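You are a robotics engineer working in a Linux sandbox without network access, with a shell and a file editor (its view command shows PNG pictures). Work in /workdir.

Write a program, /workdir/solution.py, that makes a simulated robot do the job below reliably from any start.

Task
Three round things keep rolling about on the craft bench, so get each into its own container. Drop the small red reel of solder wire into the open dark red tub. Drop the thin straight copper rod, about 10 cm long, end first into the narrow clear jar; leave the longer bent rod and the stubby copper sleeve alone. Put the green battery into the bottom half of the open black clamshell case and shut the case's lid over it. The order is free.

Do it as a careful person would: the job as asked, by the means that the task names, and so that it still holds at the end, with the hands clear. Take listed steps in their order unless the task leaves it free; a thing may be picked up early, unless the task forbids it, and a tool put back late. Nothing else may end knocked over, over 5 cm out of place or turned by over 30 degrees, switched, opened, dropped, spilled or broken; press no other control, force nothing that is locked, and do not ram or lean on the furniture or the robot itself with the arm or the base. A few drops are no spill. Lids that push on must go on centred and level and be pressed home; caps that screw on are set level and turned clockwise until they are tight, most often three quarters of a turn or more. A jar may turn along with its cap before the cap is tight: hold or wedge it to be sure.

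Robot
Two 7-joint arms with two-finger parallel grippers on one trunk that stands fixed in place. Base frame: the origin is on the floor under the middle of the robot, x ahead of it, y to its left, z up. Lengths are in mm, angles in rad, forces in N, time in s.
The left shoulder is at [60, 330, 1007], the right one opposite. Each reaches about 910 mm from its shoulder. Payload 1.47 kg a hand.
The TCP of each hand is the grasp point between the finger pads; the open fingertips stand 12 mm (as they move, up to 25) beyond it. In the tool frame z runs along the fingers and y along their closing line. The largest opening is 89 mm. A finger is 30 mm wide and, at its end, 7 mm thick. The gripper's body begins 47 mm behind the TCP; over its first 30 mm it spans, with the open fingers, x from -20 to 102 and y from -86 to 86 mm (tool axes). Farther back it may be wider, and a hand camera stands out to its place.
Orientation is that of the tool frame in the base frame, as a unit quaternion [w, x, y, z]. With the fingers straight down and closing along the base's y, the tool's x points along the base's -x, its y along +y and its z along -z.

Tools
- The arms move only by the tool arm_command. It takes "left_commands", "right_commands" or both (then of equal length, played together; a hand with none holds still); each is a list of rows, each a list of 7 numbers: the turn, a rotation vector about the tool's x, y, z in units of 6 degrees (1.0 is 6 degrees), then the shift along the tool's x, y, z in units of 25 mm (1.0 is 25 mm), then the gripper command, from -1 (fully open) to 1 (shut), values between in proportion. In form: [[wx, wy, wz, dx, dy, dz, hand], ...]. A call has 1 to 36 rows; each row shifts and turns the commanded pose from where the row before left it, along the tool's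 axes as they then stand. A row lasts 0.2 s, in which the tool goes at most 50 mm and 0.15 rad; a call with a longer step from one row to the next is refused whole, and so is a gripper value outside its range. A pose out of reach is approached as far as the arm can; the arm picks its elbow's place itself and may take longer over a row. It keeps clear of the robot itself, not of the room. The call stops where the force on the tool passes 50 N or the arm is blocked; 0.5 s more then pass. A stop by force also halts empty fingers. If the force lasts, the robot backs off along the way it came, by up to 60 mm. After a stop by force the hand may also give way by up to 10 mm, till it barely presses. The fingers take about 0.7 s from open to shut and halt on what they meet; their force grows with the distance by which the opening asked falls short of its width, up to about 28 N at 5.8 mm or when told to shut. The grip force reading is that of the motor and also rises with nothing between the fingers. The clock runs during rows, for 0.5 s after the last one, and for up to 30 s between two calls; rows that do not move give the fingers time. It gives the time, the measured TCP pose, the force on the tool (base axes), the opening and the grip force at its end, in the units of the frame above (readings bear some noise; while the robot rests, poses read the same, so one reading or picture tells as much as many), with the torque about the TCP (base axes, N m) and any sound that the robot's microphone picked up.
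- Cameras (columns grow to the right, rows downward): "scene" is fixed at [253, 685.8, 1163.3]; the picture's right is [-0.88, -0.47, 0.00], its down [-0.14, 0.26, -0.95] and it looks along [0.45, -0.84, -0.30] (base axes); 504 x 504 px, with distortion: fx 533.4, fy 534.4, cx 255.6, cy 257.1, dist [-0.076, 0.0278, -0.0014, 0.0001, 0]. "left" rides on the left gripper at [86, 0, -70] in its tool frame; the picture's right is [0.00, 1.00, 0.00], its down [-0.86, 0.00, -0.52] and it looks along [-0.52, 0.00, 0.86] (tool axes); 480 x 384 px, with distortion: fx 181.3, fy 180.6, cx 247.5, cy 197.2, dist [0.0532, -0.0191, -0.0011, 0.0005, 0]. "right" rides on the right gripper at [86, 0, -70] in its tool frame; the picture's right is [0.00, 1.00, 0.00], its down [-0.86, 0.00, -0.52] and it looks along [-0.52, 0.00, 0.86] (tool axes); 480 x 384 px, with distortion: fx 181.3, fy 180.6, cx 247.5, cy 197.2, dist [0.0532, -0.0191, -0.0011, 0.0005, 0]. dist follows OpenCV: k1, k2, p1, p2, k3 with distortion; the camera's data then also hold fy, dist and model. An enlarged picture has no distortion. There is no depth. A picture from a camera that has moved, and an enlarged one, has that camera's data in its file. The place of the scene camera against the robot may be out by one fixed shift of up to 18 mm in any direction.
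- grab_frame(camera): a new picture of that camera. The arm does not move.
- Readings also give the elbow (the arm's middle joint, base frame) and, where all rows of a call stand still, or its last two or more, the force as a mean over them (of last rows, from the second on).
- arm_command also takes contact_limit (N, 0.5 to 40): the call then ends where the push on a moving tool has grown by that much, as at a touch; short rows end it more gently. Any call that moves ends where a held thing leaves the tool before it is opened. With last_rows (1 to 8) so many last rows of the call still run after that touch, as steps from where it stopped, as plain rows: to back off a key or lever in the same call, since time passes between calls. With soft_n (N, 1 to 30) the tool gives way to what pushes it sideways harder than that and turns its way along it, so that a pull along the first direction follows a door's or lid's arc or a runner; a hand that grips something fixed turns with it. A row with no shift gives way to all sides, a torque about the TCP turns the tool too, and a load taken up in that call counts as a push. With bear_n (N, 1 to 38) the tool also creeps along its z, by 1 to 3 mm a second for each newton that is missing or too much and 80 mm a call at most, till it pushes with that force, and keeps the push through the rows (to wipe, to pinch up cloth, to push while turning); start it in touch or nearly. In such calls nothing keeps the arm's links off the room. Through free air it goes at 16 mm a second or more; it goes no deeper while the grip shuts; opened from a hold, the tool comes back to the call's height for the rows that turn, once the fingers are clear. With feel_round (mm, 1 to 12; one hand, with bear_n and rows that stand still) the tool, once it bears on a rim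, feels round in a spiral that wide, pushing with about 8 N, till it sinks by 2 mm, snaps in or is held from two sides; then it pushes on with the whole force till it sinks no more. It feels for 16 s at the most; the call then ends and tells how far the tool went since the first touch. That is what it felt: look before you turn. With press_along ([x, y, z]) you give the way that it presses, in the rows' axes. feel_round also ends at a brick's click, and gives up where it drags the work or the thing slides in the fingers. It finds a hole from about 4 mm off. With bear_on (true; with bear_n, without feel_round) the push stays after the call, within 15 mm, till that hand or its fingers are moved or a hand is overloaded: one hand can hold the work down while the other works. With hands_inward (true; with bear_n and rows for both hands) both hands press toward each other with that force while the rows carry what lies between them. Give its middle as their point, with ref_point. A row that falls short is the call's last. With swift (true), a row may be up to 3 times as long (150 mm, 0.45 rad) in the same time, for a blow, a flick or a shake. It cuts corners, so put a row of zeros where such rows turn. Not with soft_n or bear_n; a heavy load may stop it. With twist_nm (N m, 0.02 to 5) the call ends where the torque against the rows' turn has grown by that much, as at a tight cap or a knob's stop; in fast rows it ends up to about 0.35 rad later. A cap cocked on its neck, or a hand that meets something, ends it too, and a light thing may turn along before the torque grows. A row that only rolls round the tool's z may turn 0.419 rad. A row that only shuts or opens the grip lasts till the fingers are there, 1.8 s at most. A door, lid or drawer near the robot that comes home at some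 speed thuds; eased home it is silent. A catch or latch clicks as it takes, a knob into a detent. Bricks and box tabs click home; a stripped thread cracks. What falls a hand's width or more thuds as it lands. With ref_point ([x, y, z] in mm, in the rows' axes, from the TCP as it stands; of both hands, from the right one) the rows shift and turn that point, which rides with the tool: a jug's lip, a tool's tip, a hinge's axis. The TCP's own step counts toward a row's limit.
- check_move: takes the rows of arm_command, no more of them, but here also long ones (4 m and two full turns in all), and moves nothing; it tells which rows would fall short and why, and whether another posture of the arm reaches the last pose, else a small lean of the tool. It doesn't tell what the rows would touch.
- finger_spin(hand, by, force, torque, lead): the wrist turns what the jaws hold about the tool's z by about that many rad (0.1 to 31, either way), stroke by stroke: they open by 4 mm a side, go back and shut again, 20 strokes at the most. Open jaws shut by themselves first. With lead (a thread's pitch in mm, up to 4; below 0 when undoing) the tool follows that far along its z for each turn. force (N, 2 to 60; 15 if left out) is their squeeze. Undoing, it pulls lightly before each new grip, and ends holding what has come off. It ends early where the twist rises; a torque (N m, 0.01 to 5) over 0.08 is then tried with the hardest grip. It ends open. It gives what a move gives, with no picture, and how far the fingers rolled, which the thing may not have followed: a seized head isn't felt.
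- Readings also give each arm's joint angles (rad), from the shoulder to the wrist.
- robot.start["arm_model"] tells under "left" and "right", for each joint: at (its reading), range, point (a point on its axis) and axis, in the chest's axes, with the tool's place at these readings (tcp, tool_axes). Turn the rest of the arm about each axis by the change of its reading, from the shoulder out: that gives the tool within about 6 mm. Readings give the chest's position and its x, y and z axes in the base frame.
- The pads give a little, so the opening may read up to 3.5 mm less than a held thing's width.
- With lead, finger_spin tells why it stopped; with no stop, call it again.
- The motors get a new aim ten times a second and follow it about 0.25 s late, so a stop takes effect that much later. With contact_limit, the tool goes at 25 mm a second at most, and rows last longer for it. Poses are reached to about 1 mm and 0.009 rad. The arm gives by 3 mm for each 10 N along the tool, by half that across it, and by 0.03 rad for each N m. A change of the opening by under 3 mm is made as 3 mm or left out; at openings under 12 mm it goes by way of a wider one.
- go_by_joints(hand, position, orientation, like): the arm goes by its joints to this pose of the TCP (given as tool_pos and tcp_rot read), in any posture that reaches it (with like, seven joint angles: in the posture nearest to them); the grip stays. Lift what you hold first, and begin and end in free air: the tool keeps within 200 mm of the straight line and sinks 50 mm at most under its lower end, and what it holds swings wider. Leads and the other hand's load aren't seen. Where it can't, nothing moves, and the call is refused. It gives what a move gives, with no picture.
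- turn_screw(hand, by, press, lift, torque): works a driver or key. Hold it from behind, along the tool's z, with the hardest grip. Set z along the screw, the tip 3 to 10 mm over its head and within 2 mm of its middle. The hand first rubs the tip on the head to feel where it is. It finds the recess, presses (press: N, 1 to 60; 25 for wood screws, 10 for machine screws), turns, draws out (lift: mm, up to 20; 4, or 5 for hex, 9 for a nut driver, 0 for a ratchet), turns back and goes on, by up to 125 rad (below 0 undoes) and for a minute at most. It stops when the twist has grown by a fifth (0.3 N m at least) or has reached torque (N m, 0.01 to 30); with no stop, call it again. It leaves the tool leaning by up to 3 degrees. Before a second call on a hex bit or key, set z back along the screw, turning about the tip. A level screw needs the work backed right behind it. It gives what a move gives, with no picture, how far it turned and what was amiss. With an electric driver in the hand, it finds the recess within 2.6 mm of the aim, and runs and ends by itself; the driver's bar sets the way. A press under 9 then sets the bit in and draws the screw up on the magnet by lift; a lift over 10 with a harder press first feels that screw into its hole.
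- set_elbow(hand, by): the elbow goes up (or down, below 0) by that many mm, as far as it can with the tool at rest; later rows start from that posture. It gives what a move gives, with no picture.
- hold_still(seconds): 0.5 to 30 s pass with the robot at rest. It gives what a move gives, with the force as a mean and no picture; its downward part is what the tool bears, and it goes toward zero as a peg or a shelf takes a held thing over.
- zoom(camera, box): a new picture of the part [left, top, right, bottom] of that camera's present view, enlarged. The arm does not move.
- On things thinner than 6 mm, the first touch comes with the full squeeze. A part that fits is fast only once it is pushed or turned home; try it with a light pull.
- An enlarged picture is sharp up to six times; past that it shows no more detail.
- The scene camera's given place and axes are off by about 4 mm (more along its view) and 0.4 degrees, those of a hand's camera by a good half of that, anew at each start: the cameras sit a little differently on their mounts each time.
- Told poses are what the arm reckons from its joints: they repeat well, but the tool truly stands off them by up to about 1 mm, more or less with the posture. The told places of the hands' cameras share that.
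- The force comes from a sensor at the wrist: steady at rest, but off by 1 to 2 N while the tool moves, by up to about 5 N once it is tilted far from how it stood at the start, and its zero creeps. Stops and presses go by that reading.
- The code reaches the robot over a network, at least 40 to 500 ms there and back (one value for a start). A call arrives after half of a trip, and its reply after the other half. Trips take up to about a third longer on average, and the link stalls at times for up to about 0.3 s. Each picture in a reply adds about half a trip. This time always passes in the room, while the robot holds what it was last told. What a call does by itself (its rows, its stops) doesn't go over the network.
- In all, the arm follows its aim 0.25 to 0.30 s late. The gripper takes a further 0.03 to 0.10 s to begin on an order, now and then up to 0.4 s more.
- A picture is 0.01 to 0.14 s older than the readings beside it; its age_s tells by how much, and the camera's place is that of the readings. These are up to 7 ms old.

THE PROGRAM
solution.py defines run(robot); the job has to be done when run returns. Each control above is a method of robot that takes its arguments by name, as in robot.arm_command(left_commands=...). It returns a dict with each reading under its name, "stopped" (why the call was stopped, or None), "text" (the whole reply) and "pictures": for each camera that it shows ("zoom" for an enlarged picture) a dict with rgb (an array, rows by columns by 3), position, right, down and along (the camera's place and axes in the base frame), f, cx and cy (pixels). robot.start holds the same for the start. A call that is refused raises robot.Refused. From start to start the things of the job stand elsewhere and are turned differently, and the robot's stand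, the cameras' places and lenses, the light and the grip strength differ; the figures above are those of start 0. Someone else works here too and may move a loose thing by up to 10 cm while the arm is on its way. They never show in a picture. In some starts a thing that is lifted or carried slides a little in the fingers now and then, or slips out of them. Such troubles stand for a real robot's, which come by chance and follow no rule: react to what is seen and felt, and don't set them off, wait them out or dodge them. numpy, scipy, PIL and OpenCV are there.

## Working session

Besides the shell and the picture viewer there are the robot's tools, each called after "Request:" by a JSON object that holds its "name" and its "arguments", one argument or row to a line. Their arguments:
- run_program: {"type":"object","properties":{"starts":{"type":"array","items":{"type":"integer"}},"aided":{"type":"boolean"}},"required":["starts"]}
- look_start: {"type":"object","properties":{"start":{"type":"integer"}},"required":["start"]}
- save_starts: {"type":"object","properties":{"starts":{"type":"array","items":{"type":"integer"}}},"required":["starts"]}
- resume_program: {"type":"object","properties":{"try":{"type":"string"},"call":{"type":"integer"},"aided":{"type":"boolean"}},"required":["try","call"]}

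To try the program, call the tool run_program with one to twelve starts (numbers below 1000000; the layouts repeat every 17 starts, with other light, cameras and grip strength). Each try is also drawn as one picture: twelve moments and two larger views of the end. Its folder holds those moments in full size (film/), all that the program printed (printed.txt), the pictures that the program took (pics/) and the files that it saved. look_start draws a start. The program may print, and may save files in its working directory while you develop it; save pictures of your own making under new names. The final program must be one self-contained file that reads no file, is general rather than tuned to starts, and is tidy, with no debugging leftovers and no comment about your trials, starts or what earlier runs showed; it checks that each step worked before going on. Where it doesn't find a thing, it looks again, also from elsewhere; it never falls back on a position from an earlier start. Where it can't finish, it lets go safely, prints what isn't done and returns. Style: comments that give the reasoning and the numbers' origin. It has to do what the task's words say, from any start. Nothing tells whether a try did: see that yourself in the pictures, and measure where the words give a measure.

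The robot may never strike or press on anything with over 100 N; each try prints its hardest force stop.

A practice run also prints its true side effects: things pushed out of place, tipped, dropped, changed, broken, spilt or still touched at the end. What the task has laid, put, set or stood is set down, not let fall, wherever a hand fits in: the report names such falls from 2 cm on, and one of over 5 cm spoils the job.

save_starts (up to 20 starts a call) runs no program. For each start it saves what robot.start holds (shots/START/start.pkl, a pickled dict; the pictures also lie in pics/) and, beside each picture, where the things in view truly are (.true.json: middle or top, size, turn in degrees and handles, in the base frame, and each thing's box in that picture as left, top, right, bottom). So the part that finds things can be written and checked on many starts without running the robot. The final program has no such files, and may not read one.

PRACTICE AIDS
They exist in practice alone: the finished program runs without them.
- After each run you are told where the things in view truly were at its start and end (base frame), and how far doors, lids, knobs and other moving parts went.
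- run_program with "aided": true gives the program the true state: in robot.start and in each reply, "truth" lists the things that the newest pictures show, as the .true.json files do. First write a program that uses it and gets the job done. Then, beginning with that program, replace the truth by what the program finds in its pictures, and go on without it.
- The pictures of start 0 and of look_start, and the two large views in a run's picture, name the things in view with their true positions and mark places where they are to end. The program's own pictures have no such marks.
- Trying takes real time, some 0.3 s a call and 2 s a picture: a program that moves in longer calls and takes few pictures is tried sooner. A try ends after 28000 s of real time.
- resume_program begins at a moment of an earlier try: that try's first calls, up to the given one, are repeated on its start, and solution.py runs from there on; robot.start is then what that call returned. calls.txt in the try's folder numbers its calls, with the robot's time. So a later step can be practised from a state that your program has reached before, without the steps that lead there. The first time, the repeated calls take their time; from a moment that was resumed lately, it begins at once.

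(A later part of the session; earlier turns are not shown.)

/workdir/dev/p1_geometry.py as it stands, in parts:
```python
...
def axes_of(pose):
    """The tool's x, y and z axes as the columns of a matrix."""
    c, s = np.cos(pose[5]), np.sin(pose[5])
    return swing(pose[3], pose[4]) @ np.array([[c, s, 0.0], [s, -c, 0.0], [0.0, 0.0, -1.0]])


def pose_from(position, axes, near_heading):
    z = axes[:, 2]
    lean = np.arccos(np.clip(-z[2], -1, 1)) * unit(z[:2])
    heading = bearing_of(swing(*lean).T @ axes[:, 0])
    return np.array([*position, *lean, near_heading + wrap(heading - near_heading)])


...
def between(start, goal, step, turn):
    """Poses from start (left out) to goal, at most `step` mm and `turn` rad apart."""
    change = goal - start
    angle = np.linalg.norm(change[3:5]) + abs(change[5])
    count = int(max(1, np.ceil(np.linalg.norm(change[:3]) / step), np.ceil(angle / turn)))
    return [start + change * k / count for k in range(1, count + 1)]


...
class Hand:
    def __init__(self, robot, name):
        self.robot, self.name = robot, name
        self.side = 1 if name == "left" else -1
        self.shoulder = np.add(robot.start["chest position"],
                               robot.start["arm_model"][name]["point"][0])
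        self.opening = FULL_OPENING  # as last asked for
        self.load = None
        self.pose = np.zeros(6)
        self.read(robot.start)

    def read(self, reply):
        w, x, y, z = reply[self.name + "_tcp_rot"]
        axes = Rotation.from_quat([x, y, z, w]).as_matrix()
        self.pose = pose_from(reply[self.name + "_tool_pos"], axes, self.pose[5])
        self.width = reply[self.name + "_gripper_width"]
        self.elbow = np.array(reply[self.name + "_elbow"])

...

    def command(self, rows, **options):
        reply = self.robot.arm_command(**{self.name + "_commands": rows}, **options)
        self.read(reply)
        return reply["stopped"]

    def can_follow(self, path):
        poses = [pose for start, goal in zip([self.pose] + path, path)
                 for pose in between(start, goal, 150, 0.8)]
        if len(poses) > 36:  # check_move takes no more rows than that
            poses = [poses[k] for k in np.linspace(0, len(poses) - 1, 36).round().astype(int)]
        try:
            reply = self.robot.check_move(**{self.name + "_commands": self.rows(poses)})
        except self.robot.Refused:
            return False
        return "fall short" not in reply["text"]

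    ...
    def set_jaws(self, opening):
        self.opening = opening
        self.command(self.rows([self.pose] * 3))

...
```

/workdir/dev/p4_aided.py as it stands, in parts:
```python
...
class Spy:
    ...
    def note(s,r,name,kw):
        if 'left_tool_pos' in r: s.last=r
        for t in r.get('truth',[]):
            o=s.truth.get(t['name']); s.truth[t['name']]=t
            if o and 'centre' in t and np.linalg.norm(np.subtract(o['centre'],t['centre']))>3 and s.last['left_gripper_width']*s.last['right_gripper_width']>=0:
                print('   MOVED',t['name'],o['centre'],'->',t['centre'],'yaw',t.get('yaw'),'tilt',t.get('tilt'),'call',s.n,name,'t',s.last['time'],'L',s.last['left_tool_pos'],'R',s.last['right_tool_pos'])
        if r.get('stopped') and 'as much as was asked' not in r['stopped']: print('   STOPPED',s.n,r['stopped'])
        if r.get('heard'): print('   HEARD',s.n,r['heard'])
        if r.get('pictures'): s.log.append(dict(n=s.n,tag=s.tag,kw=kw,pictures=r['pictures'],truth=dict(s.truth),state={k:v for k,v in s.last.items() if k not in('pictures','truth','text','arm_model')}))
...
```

Request:
{"name": "run_program", "arguments": {
  "starts": [1,16],
  "aided": true
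}}

```text
start 1: the program crashed; ended at 137 s after 99 calls; force stops 0; side effects: copper rod is still touched; picture: runs/008_start1/film.png
truly, at the start (base frame, mm): solder wire reel middle [609.0, -95.0, 739.0], turned 180.0 degrees; dark red tub middle [740.0, 100.0, 767.0], turned 180.0 degrees; rechargeable battery middle [610.0, 40.0, 732.0], turned 180.0 degrees; shell case top [746.0, -186.0, 727.0], turned -162.0 degrees; short copper rod middle [680.0, -35.0, 728.0], turned 180.0 degrees; clear parts jar middle [800.0, -30.0, 771.0], turned 180.0 degrees; clamshell case lid middle [770.0, -264.0, 809.0], turned to 95.0 degrees (shut 0.0, open 95.0)
truly, at the end (base frame, mm): solder wire reel middle [746.0, 98.0, 743.0], turned -152.0 degrees; dark red tub middle [740.0, 100.0, 767.0], turned 180.0 degrees; rechargeable battery middle [746.0, -186.0, 734.0], turned -128.0 degrees; shell case top [746.0, -186.0, 727.0], turned -162.0 degrees; short copper rod middle [809.0, -7.0, 874.0], turned -111.0 degrees; clear parts jar middle [800.0, -30.0, 771.0], turned 180.0 degrees; clamshell case lid middle [746.0, -185.0, 779.0], turned to -0.0 degrees (shut 0.0, open 95.0); black clamshell case middle [746.0, -186.0, 739.0], turned -162.0 degrees; round soldering plate middle [900.0, 65.0, 728.0], turned 180.0 degrees; white polishing bar middle [902.0, 97.0, 747.0], turned -152.0 degrees; yellow sandpaper packet middle [905.0, 95.0, 733.0], turned -172.0 degrees; grey bench mat middle [802.0, 203.0, 724.0], turned 180.0 degrees; bent copper rod middle [839.0, 243.0, 727.0], turned 176.0 degrees; 35 mm steel nail middle [679.0, 446.0, 728.0], turned 180.0 degrees; steel scriber middle [974.0, 224.0, 769.0], turned 161.0 degrees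; black pin vice middle [984.0, 223.0, 768.0], turned -177.0 degrees
truly, parts that move: clamshell case lid turns from 0 (shut) to 95 (open) degrees: 95 at the start, -0 to 95 on the way, -0 at the end
-189.0, 787.0] -> [746.0, -188.0, 784.0] yaw None tilt None call 79 arm_command t 107.2 L [501.3, 430.8, 1006.0] R [745.0, -162.1, 826.4]
  arc None
   MOVED clamshell case lid [746.0, -188.0, 784.0] -> [746.0, -185.0, 779.0] yaw None tilt None call 80 arm_command t 109.6 L [501.3, 430.9, 1005.9] R [744.8, -161.8, 818.3]
   HEARD 80 thud
  shut True 67.35228535704266
rod right cost 10.8 [ 0. 17.  0.] release [775. -33. 841.] [ 72.   9. 187.]
  touch True 725.4
  width 6.0
   MOVED short copper rod [680.0, -35.0, 728.0] -> [680.0, -35.0, 772.0] yaw 180.0 tilt 3 call 91 arm_command t 121.2 L [501.3, 430.8, 1005.9] R [646.9, -34.9, 798.0]
  inhand lifted [ 0.6  0.1 -0.4] yaw 180.0 tilt 3 h 7.0 w 6.0
   MOVED short copper rod [680.0, -35.0, 773.0] -> [800.0, -31.0, 903.0] yaw -150.0 tilt 90 call 95 arm_command t 129.4 L [501.3, 430.9, 1005.9] R [774.6, -33.7, 936.4]
  inhand over [ 0.8 -0.2  0.1] yaw -145.0 tilt 90 h 100.0 w 6.0
   MOVED short copper rod [800.0, -30.0, 903.0] -> [809.0, -7.0, 873.0] yaw -111.0 tilt 63 call 98 arm_command t 136.9 L [501.3, 430.9, 1005.9] R [774.9, -31.8, 870.4]
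Traceback (most recent call last):
  File "solution.py", line 617, in run
    j.lid() if step=='lid' else j.transfer(step)
                                ~~~~~~~~~~^^^^^^
  File "solution.py", line 590, in transfer
    t=hand.feel(shifted(release,-UP*{'reel':15,'battery':6,'rod':0}[name]),25); print('  down',t,round(hand.pose[2]-release[2],1)); inhand('down')
  File "solution.py", line 296, in feel
    touched = self.follow([goal], speed, contact_limit=force) is not None
              ~~~~~~~~~~~^^^^^^^^^^^^^^^^^^^^^^^^^^^^^^^^^^^^
  File "solution.py", line 279, in follow
    stopped = self.command(self.rows(poses[first:first + 36]), **options)
  File "solution.py", line 259, in command
    reply = self.robot.arm_command(**{self.name + "_commands": rows}, **options)
  File "solution.py", line 528, in call
    s.n+=1; r=getattr(s.r,name)(**kw); s.note(r,name,kw); return r
              ~~~~~~~~~~~~~~~~~^^^^^^
Refused: row 1 steps farther than a row can; nothing moved

start 16: the program ran to its end; ended at 144 s after 91 calls; force stops 0; side effects: none; picture: runs/008_start16/film.png
truly, at the start (base frame, mm): solder wire reel middle [659.0, 55.0, 739.0], turned 180.0 degrees; dark red tub middle [790.0, 250.0, 767.0], turned 180.0 degrees; rechargeable battery middle [660.0, 190.0, 732.0], turned 180.0 degrees; shell case top [796.0, -36.0, 727.0], turned -162.0 degrees; short copper rod middle [730.0, 115.0, 728.0], turned 180.0 degrees; clear parts jar middle [850.0, 120.0, 771.0], turned 180.0 degrees; clamshell case lid middle [821.0, -114.0, 809.0], turned to 95.0 degrees (shut 0.0, open 95.0); copper sleeve middle [680.0, -190.0, 729.0], turned 180.0 degrees
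truly, at the end (base frame, mm): solder wire reel middle [791.0, 248.0, 743.0], turned -159.0 degrees; dark red tub middle [790.0, 250.0, 767.0], turned -180.0 degrees; rechargeable battery middle [765.0, -44.0, 734.0], turned 153.0 degrees; short copper rod middle [850.0, 120.0, 779.0], turned -110.0 degrees; clear parts jar middle [850.0, 120.0, 771.0], turned 180.0 degrees; clamshell case lid middle [796.0, -35.0, 779.0], turned to -0.0 degrees (shut 0.0, open 95.0); copper sleeve middle [680.0, -190.0, 729.0], turned 180.0 degrees; pliers middle [748.0, -303.0, 731.0], turned -175.0 degrees; cross screwdriver middle [720.0, -400.0, 738.0], turned -176.0 degrees; black clamshell case middle [796.0, -36.0, 739.0], turned -162.0 degrees
truly, parts that move: clamshell case lid turns from 0 (shut) to 95 (open) degrees: 95 at the start, -0 to 95 on the way, -0 at the end
True 725.0
  width 13.9
   MOVED rechargeable battery [660.0, 190.0, 732.0] -> [660.0, 190.0, 777.0] yaw 180.0 tilt 2 call 43 arm_command t 56.1 L [656.2, 190.0, 799.6] R [499.3, -429.6, 1004.9]
  inhand lifted [0.2 0.3 0.1] yaw 180.0 tilt 2 h 15.0 w 13.9
   MOVED rechargeable battery [660.0, 190.0, 777.0] -> [763.0, -47.0, 784.0] yaw 154.0 tilt 2 call 47 arm_command t 61.8 L [759.5, -45.2, 806.3] R [499.2, -429.7, 1004.8]
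  inhand over [ 0.5  0.2 -0.1] yaw 154.0 tilt 2 h 15.0 w 13.9
   MOVED rechargeable battery [763.0, -47.0, 784.0] -> [764.0, -47.0, 734.0] yaw 153.0 tilt 1 call 50 arm_command t 65.9 L [760.6, -45.6, 756.2] R [499.2, -429.6, 1004.9]
  down True -0.4
  inhand down [ 0.4  0.2 -0.3] yaw 153.0 tilt 1 h 14.0 w 13.9
   MOVED rechargeable battery [764.0, -47.0, 734.0] -> [765.0, -44.0, 734.0] yaw 153.0 tilt 23 call 52 arm_command t 67.8 L [759.3, -45.6, 756.3] R [499.2, -429.6, 1004.9]
lid right 9.5 [28. 11. 22.]
   MOVED clamshell case lid [821.0, -114.0, 809.0] -> [797.0, -38.0, 786.0] yaw None tilt None call 60 arm_command t 91.0 L [502.3, 430.9, 1005.0] R [790.0, -14.8, 830.1]
   MOVED clamshell case lid [797.0, -38.0, 786.0] -> [796.0, -37.0, 783.0] yaw None tilt None call 61 arm_command t 91.9 L [502.3, 430.9, 1005.0] R [789.7, -12.3, 825.9]
  arc None
   MOVED clamshell case lid [796.0, -37.0, 783.0] -> [796.0, -35.0, 779.0] yaw None tilt None call 62 arm_command t 94.9 L [502.3, 430.9, 1005.0] R [789.8, -13.2, 819.3]
   HEARD 62 thud
  shut True 67.78797961298562
rod left cost 10.1 [ 0. 17.  0.] release [825. 120. 841.] [  73.    0. -180.]
  touch True 725.0
  width 6.1
   MOVED short copper rod [730.0, 115.0, 728.0] -> [729.0, 115.0, 773.0] yaw 180.0 tilt 4 call 74 arm_command t 114.1 L [696.4, 115.6, 798.1] R [500.3, -430.3, 1003.8]
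  inhand lifted [0.8 0.7 0.1] yaw 180.0 tilt 4 h 6.0 w 6.1
   MOVED short copper rod [730.0, 115.0, 773.0] -> [852.0, 121.0, 903.0] yaw -132.0 tilt 90 call 78 arm_command t 122.6 L [826.0, 120.3, 935.0] R [500.4, -430.3, 1003.8]
  inhand over [-0.9  0.8  0.4] yaw -132.0 tilt 90 h 100.0 w 6.1
   MOVED short copper rod [852.0, 121.0, 903.0] -> [850.0, 120.0, 808.0] yaw -135.0 tilt 90 call 81 arm_command t 127.8 L [824.1, 119.9, 840.4] R [500.4, -430.3, 1003.8]
  down False -0.2
  inhand down [-0.5  0.3  0.4] yaw -135.0 tilt 90 h 100.0 w 6.1
   MOVED short copper rod [850.0, 120.0, 808.0] -> [850.0, 120.0, 779.0] yaw -140.0 tilt 90 call 83 arm_command t 129.6 L [824.2, 120.0, 840.4] R [500.4, -430.3, 1003.8]
```

```bash
cd /workdir; ls runs
```

```text
002_start0
003_start0
004_start0
005_start0
006_start15
007_start15
008_start1
008_start16
```

```bash
cd /workdir; cut -c1-210 runs/008_start1/printed.txt | head -42; tail -8 runs/008_start1/calls.txt; python3 -c "
import pickle
L=pickle.load(open('runs/008_start1/log.pkl','rb'))
for e in L[-4:]: print(e['tag'],e['state']['right_joint angles'],e['state']['right_tcp_rot'])"
```

```text
reel left cost 8.1 [-38.  10.   0.] release [743.  99. 773.] [  9.  -3. -19.]
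  touch True 724.1
  width 53.6
   MOVED solder wire reel [609.0, -95.0, 739.0] -> [604.0, -106.0, 739.0] yaw -173.0 tilt 0 call 22 arm_command t 25.6 L [608.0, -94.1, 798.7] R [500.5, -430.2, 1005.7]
   STOPPED 22 stopped in row 3 (left hand): the held thing left the tool; the commanded pose is now the measured one
SETBACK reel the reel slipped out of the fingers
reel left cost 6.0 [-46.  10.   0.] release [743.  99. 773.] [  9.  -3. -19.]
  touch True 724.2
  width 53.2
   MOVED solder wire reel [604.0, -105.0, 739.0] -> [604.0, -105.0, 784.0] yaw -173.0 tilt 0 call 40 arm_command t 50.2 L [604.0, -104.7, 798.5] R [499.4, -430.6, 1005.5]
  inhand lifted [-1.  -0.4 -0.4] yaw -173.0 tilt 0 h 28.0 w 53.2
   MOVED solder wire reel [604.0, -105.0, 784.0] -> [744.0, 99.0, 843.0] yaw -153.0 tilt 0 call 44 arm_command t 55.5 L [743.6, 99.4, 858.3] R [499.4, -430.5, 1005.5]
  inhand over [-0.9 -0.5  0.5] yaw -153.0 tilt 0 h 28.0 w 53.2
   MOVED solder wire reel [744.0, 99.0, 843.0] -> [745.0, 98.0, 757.0] yaw -153.0 tilt 0 call 47 arm_command t 60.4 L [744.9, 98.4, 771.9] R [499.4, -430.6, 1005.5]
  down True -1.1
  inhand down [-1.1 -0.3  0. ] yaw -153.0 tilt 0 h 28.0 w 53.2
   MOVED solder wire reel [745.0, 98.0, 757.0] -> [744.0, 98.0, 760.0] yaw -153.0 tilt 0 call 49 arm_command t 61.4 L [744.1, 98.4, 774.7] R [499.4, -430.6, 1005.5]
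   MOVED solder wire reel [744.0, 98.0, 760.0] -> [746.0, 98.0, 743.0] yaw -152.0 tilt 0 call 50 arm_command t 62.8 L [744.2, 98.3, 775.0] R [499.4, -430.5, 1005.5]
battery right cost 13.3 [ 0. 10.  0.] release [ 747. -183.  759.] [  8. -13.  -7.]
  touch True 725.5
  width 14.0
   MOVED rechargeable battery [610.0, 40.0, 733.0] -> [610.0, 40.0, 778.0] yaw 180.0 tilt 2 call 62 arm_command t 81.2 L [501.3, 430.9, 1005.9] R [610.5, 40.5, 798.4]
  inhand lifted [ 0.1  0.2 -1.3] yaw 180.0 tilt 2 h 15.0 w 14.0
   MOVED rechargeable battery [610.0, 40.0, 778.0] -> [746.0, -186.0, 785.0] yaw -128.0 tilt 11 call 66 arm_command t 86.3 L [501.3, 430.9, 1005.9] R [742.5, -183.0, 806.4]
  inhand over [ 0.2 -0.4  0.2] yaw -128.0 tilt 11 h 18.0 w 14.0
   MOVED rechargeable battery [746.0, -186.0, 785.0] -> [746.0, -186.0, 735.0] yaw -128.0 tilt 11 call 69 arm_command t 89.7 L [501.3, 430.9, 1005.9] R [742.2, -182.3, 756.3]
  down True 1.2
  inhand down [-0.2  0.3  0.2] yaw -128.0 tilt 11 h 18.0 w 14.0
lid right 6.8 [20.  4. 12.]
   MOVED clamshell case lid [770.0, -264.0, 809.0] -> [747.0, -189.0, 787.0] yaw None tilt None call 78 arm_command t 106.4 L [501.3, 430.9, 1005.9] R [744.4, -164.8, 829.8]
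   MOVED clamshell case lid [747.0, -189.0, 787.0] -> [746.0, -188.0, 784.0] yaw None tilt None call 79 arm_command t 107.2 L [501.3, 430.8, 1006.0] R [745.0, -162.1, 826.4]
  arc None
   MOVED clamshell case lid [746.0, -188.0, 784.0] -> [746.0, -185.0, 779.0] yaw None tilt None call 80 arm_command t 109.6 L [501.3, 430.9, 1005.9] R [744.8, -161.8, 818.3]
   HEARD 80 thud
  shut True 67.35228535704266
rod right cost 10.8 [ 0. 17.  0.] release [775. -33. 841.] [ 72.   9. 187.]
  touch True 725.4
  width 6.0
   MOVED short copper rod [680.0, -35.0, 728.0] -> [680.0, -35.0, 772.0] yaw 180.0 tilt 3 call 91 arm_command t 121.2 L [501.3, 430.8, 1005.9] R [646.9, -34.9, 798.0]
  inhand lifted [ 0.6  0.1 -0.4] yaw 180.0 tilt 3 h 7.0 w 6.0
   MOVED short copper rod [680.0, -35.0, 773.0] -> [800.0, -31.0, 903.0] yaw -150.0 tilt 90 call 95 arm_command t 129.4 L [501.3, 430.9, 1005.9] R [774.6, -33.7, 936.4]
  inhand over [ 0.8 -0.2  0.1] yaw -145.0 tilt 90 h 100.0 w 6.0
91 121.2 s arm_command
92 121.3 s zoom
93 121.4 s zoom
94 121.6 s check_move
95 129.4 s arm_command
96 129.5 s zoom
97 129.6 s zoom
98 136.9 s arm_command
('lifted_rod', 'right') [0.394, 0.677, 0.112, 1.674, -0.387, 0.562, 0.777] [0.0, 0.989, 0.0, 0.147]
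('lifted_jar', 'right') [0.394, 0.677, 0.112, 1.674, -0.387, 0.562, 0.777] [0.0, 0.989, 0.0, 0.147]
('over_rod', 'right') [0.679, 0.726, -0.347, 1.456, -2.363, 0.304, -0.445] [0.595, -0.047, 0.801, 0.034]
('over_jar', 'right') [0.679, 0.726, -0.347, 1.456, -2.363, 0.304, -0.445] [0.595, -0.047, 0.801, 0.034]
```

View /workdir/runs/008_start1/film.png

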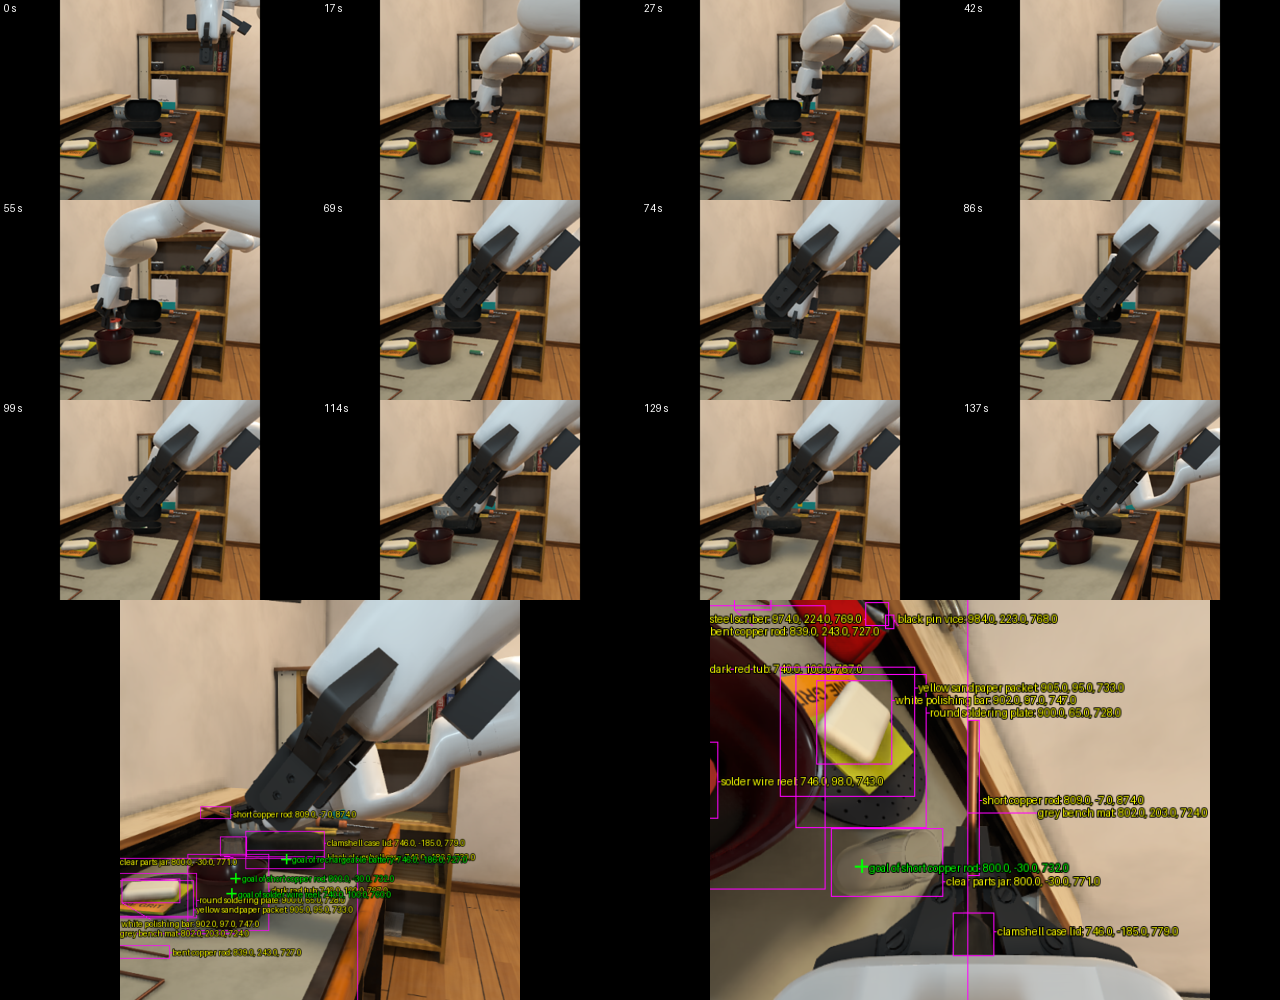

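```bash
cd /workdir/dev; python3 - <<'EOF'
s=open('p1_geometry.py').read()
s=s.replace('''        self.pose = np.zeros(6)
        self.read(robot.start)

    def read(self, reply):
        w, x, y, z = reply[self.name + "_tcp_rot"]
        axes = Rotation.from_quat([x, y, z, w]).as_matrix()
        self.pose = pose_from(reply[self.name + "_tool_pos"], axes, self.pose[5])
''','''        self.read(robot.start, [np.zeros(6)])

    def read(self, reply, asked):
        """Take over the readings. The nearest of the poses asked for tells how far the heading
        is wound."""
        w, x, y, z = reply[self.name + "_tcp_rot"]
        axes = Rotation.from_quat([x, y, z, w]).as_matrix()
        position = reply[self.name + "_tool_pos"]
        nearest = min(asked, key=lambda pose: np.linalg.norm(pose[:3] - position)
                      + 100 * np.linalg.norm(axes_of(pose) - axes))
        self.pose = pose_from(position, axes, nearest[5])
''')
s=s.replace('''    def command(self, rows, **options):
        reply = self.robot.arm_command(**{self.name + "_commands": rows}, **options)
        self.read(reply)
''','''    def command(self, poses, **options):
        reply = self.robot.arm_command(**{self.name + "_commands": self.rows(poses)}, **options)
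        self.read(reply, poses)
''')
s=s.replace('''        poses = [pose for start, goal in zip([self.pose] + path, path)
                 for pose in between(start, goal, speed * 0.2, 0.13)]  # a row lasts 0.2 s
        for first in range(0, len(poses), 36):
            stopped = self.command(self.rows(poses[first:first + 36]), **options)
            if stopped:
                return stopped
        return None
''','''        while path:
            rows = [(pose, leg) for leg, (start, goal) in enumerate(zip([self.pose] + path, path))
                    for pose in between(start, goal, speed * 0.2, 0.13)]  # a row lasts 0.2 s
            stopped = self.command([pose for pose, _ in rows[:36]], **options)
            if stopped or len(rows) <= 36:
                return stopped
            if np.linalg.norm(self.pose[:3] - rows[35][0][:3]) > 15:
                return "the arm lags behind"
            path = path[rows[36][1]:]
        return None
''')
s=s.replace("self.command(self.rows([self.pose] * 3))","self.command([self.pose] * 3)")
s=s.replace('''        self.pose = pose
        self.read(reply)''','''        self.read(reply, [pose])''')
open('p1_geometry.py','w').write(s)
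s=open('p4_aided.py').read()
s=s.replace("and s.last['left_gripper_width']*s.last['right_gripper_width']>=0:","and 'lid' not in t['name'] and min(np.linalg.norm(np.subtract(t['centre'],s.last[h+'_tool_pos']))/(75 if 'rod' in t['name'] else 40)+10*(s.last[h+'_grip_force']<10)+10*(s.last[h+'_gripper_width']<2) for h in('left','right'))>1:")
open('p4_aided.py','w').write(s)
EOF
cat p1_geometry.py p3_work.py p4_aided.py > ../solution.py
```

```text
(no output)
```

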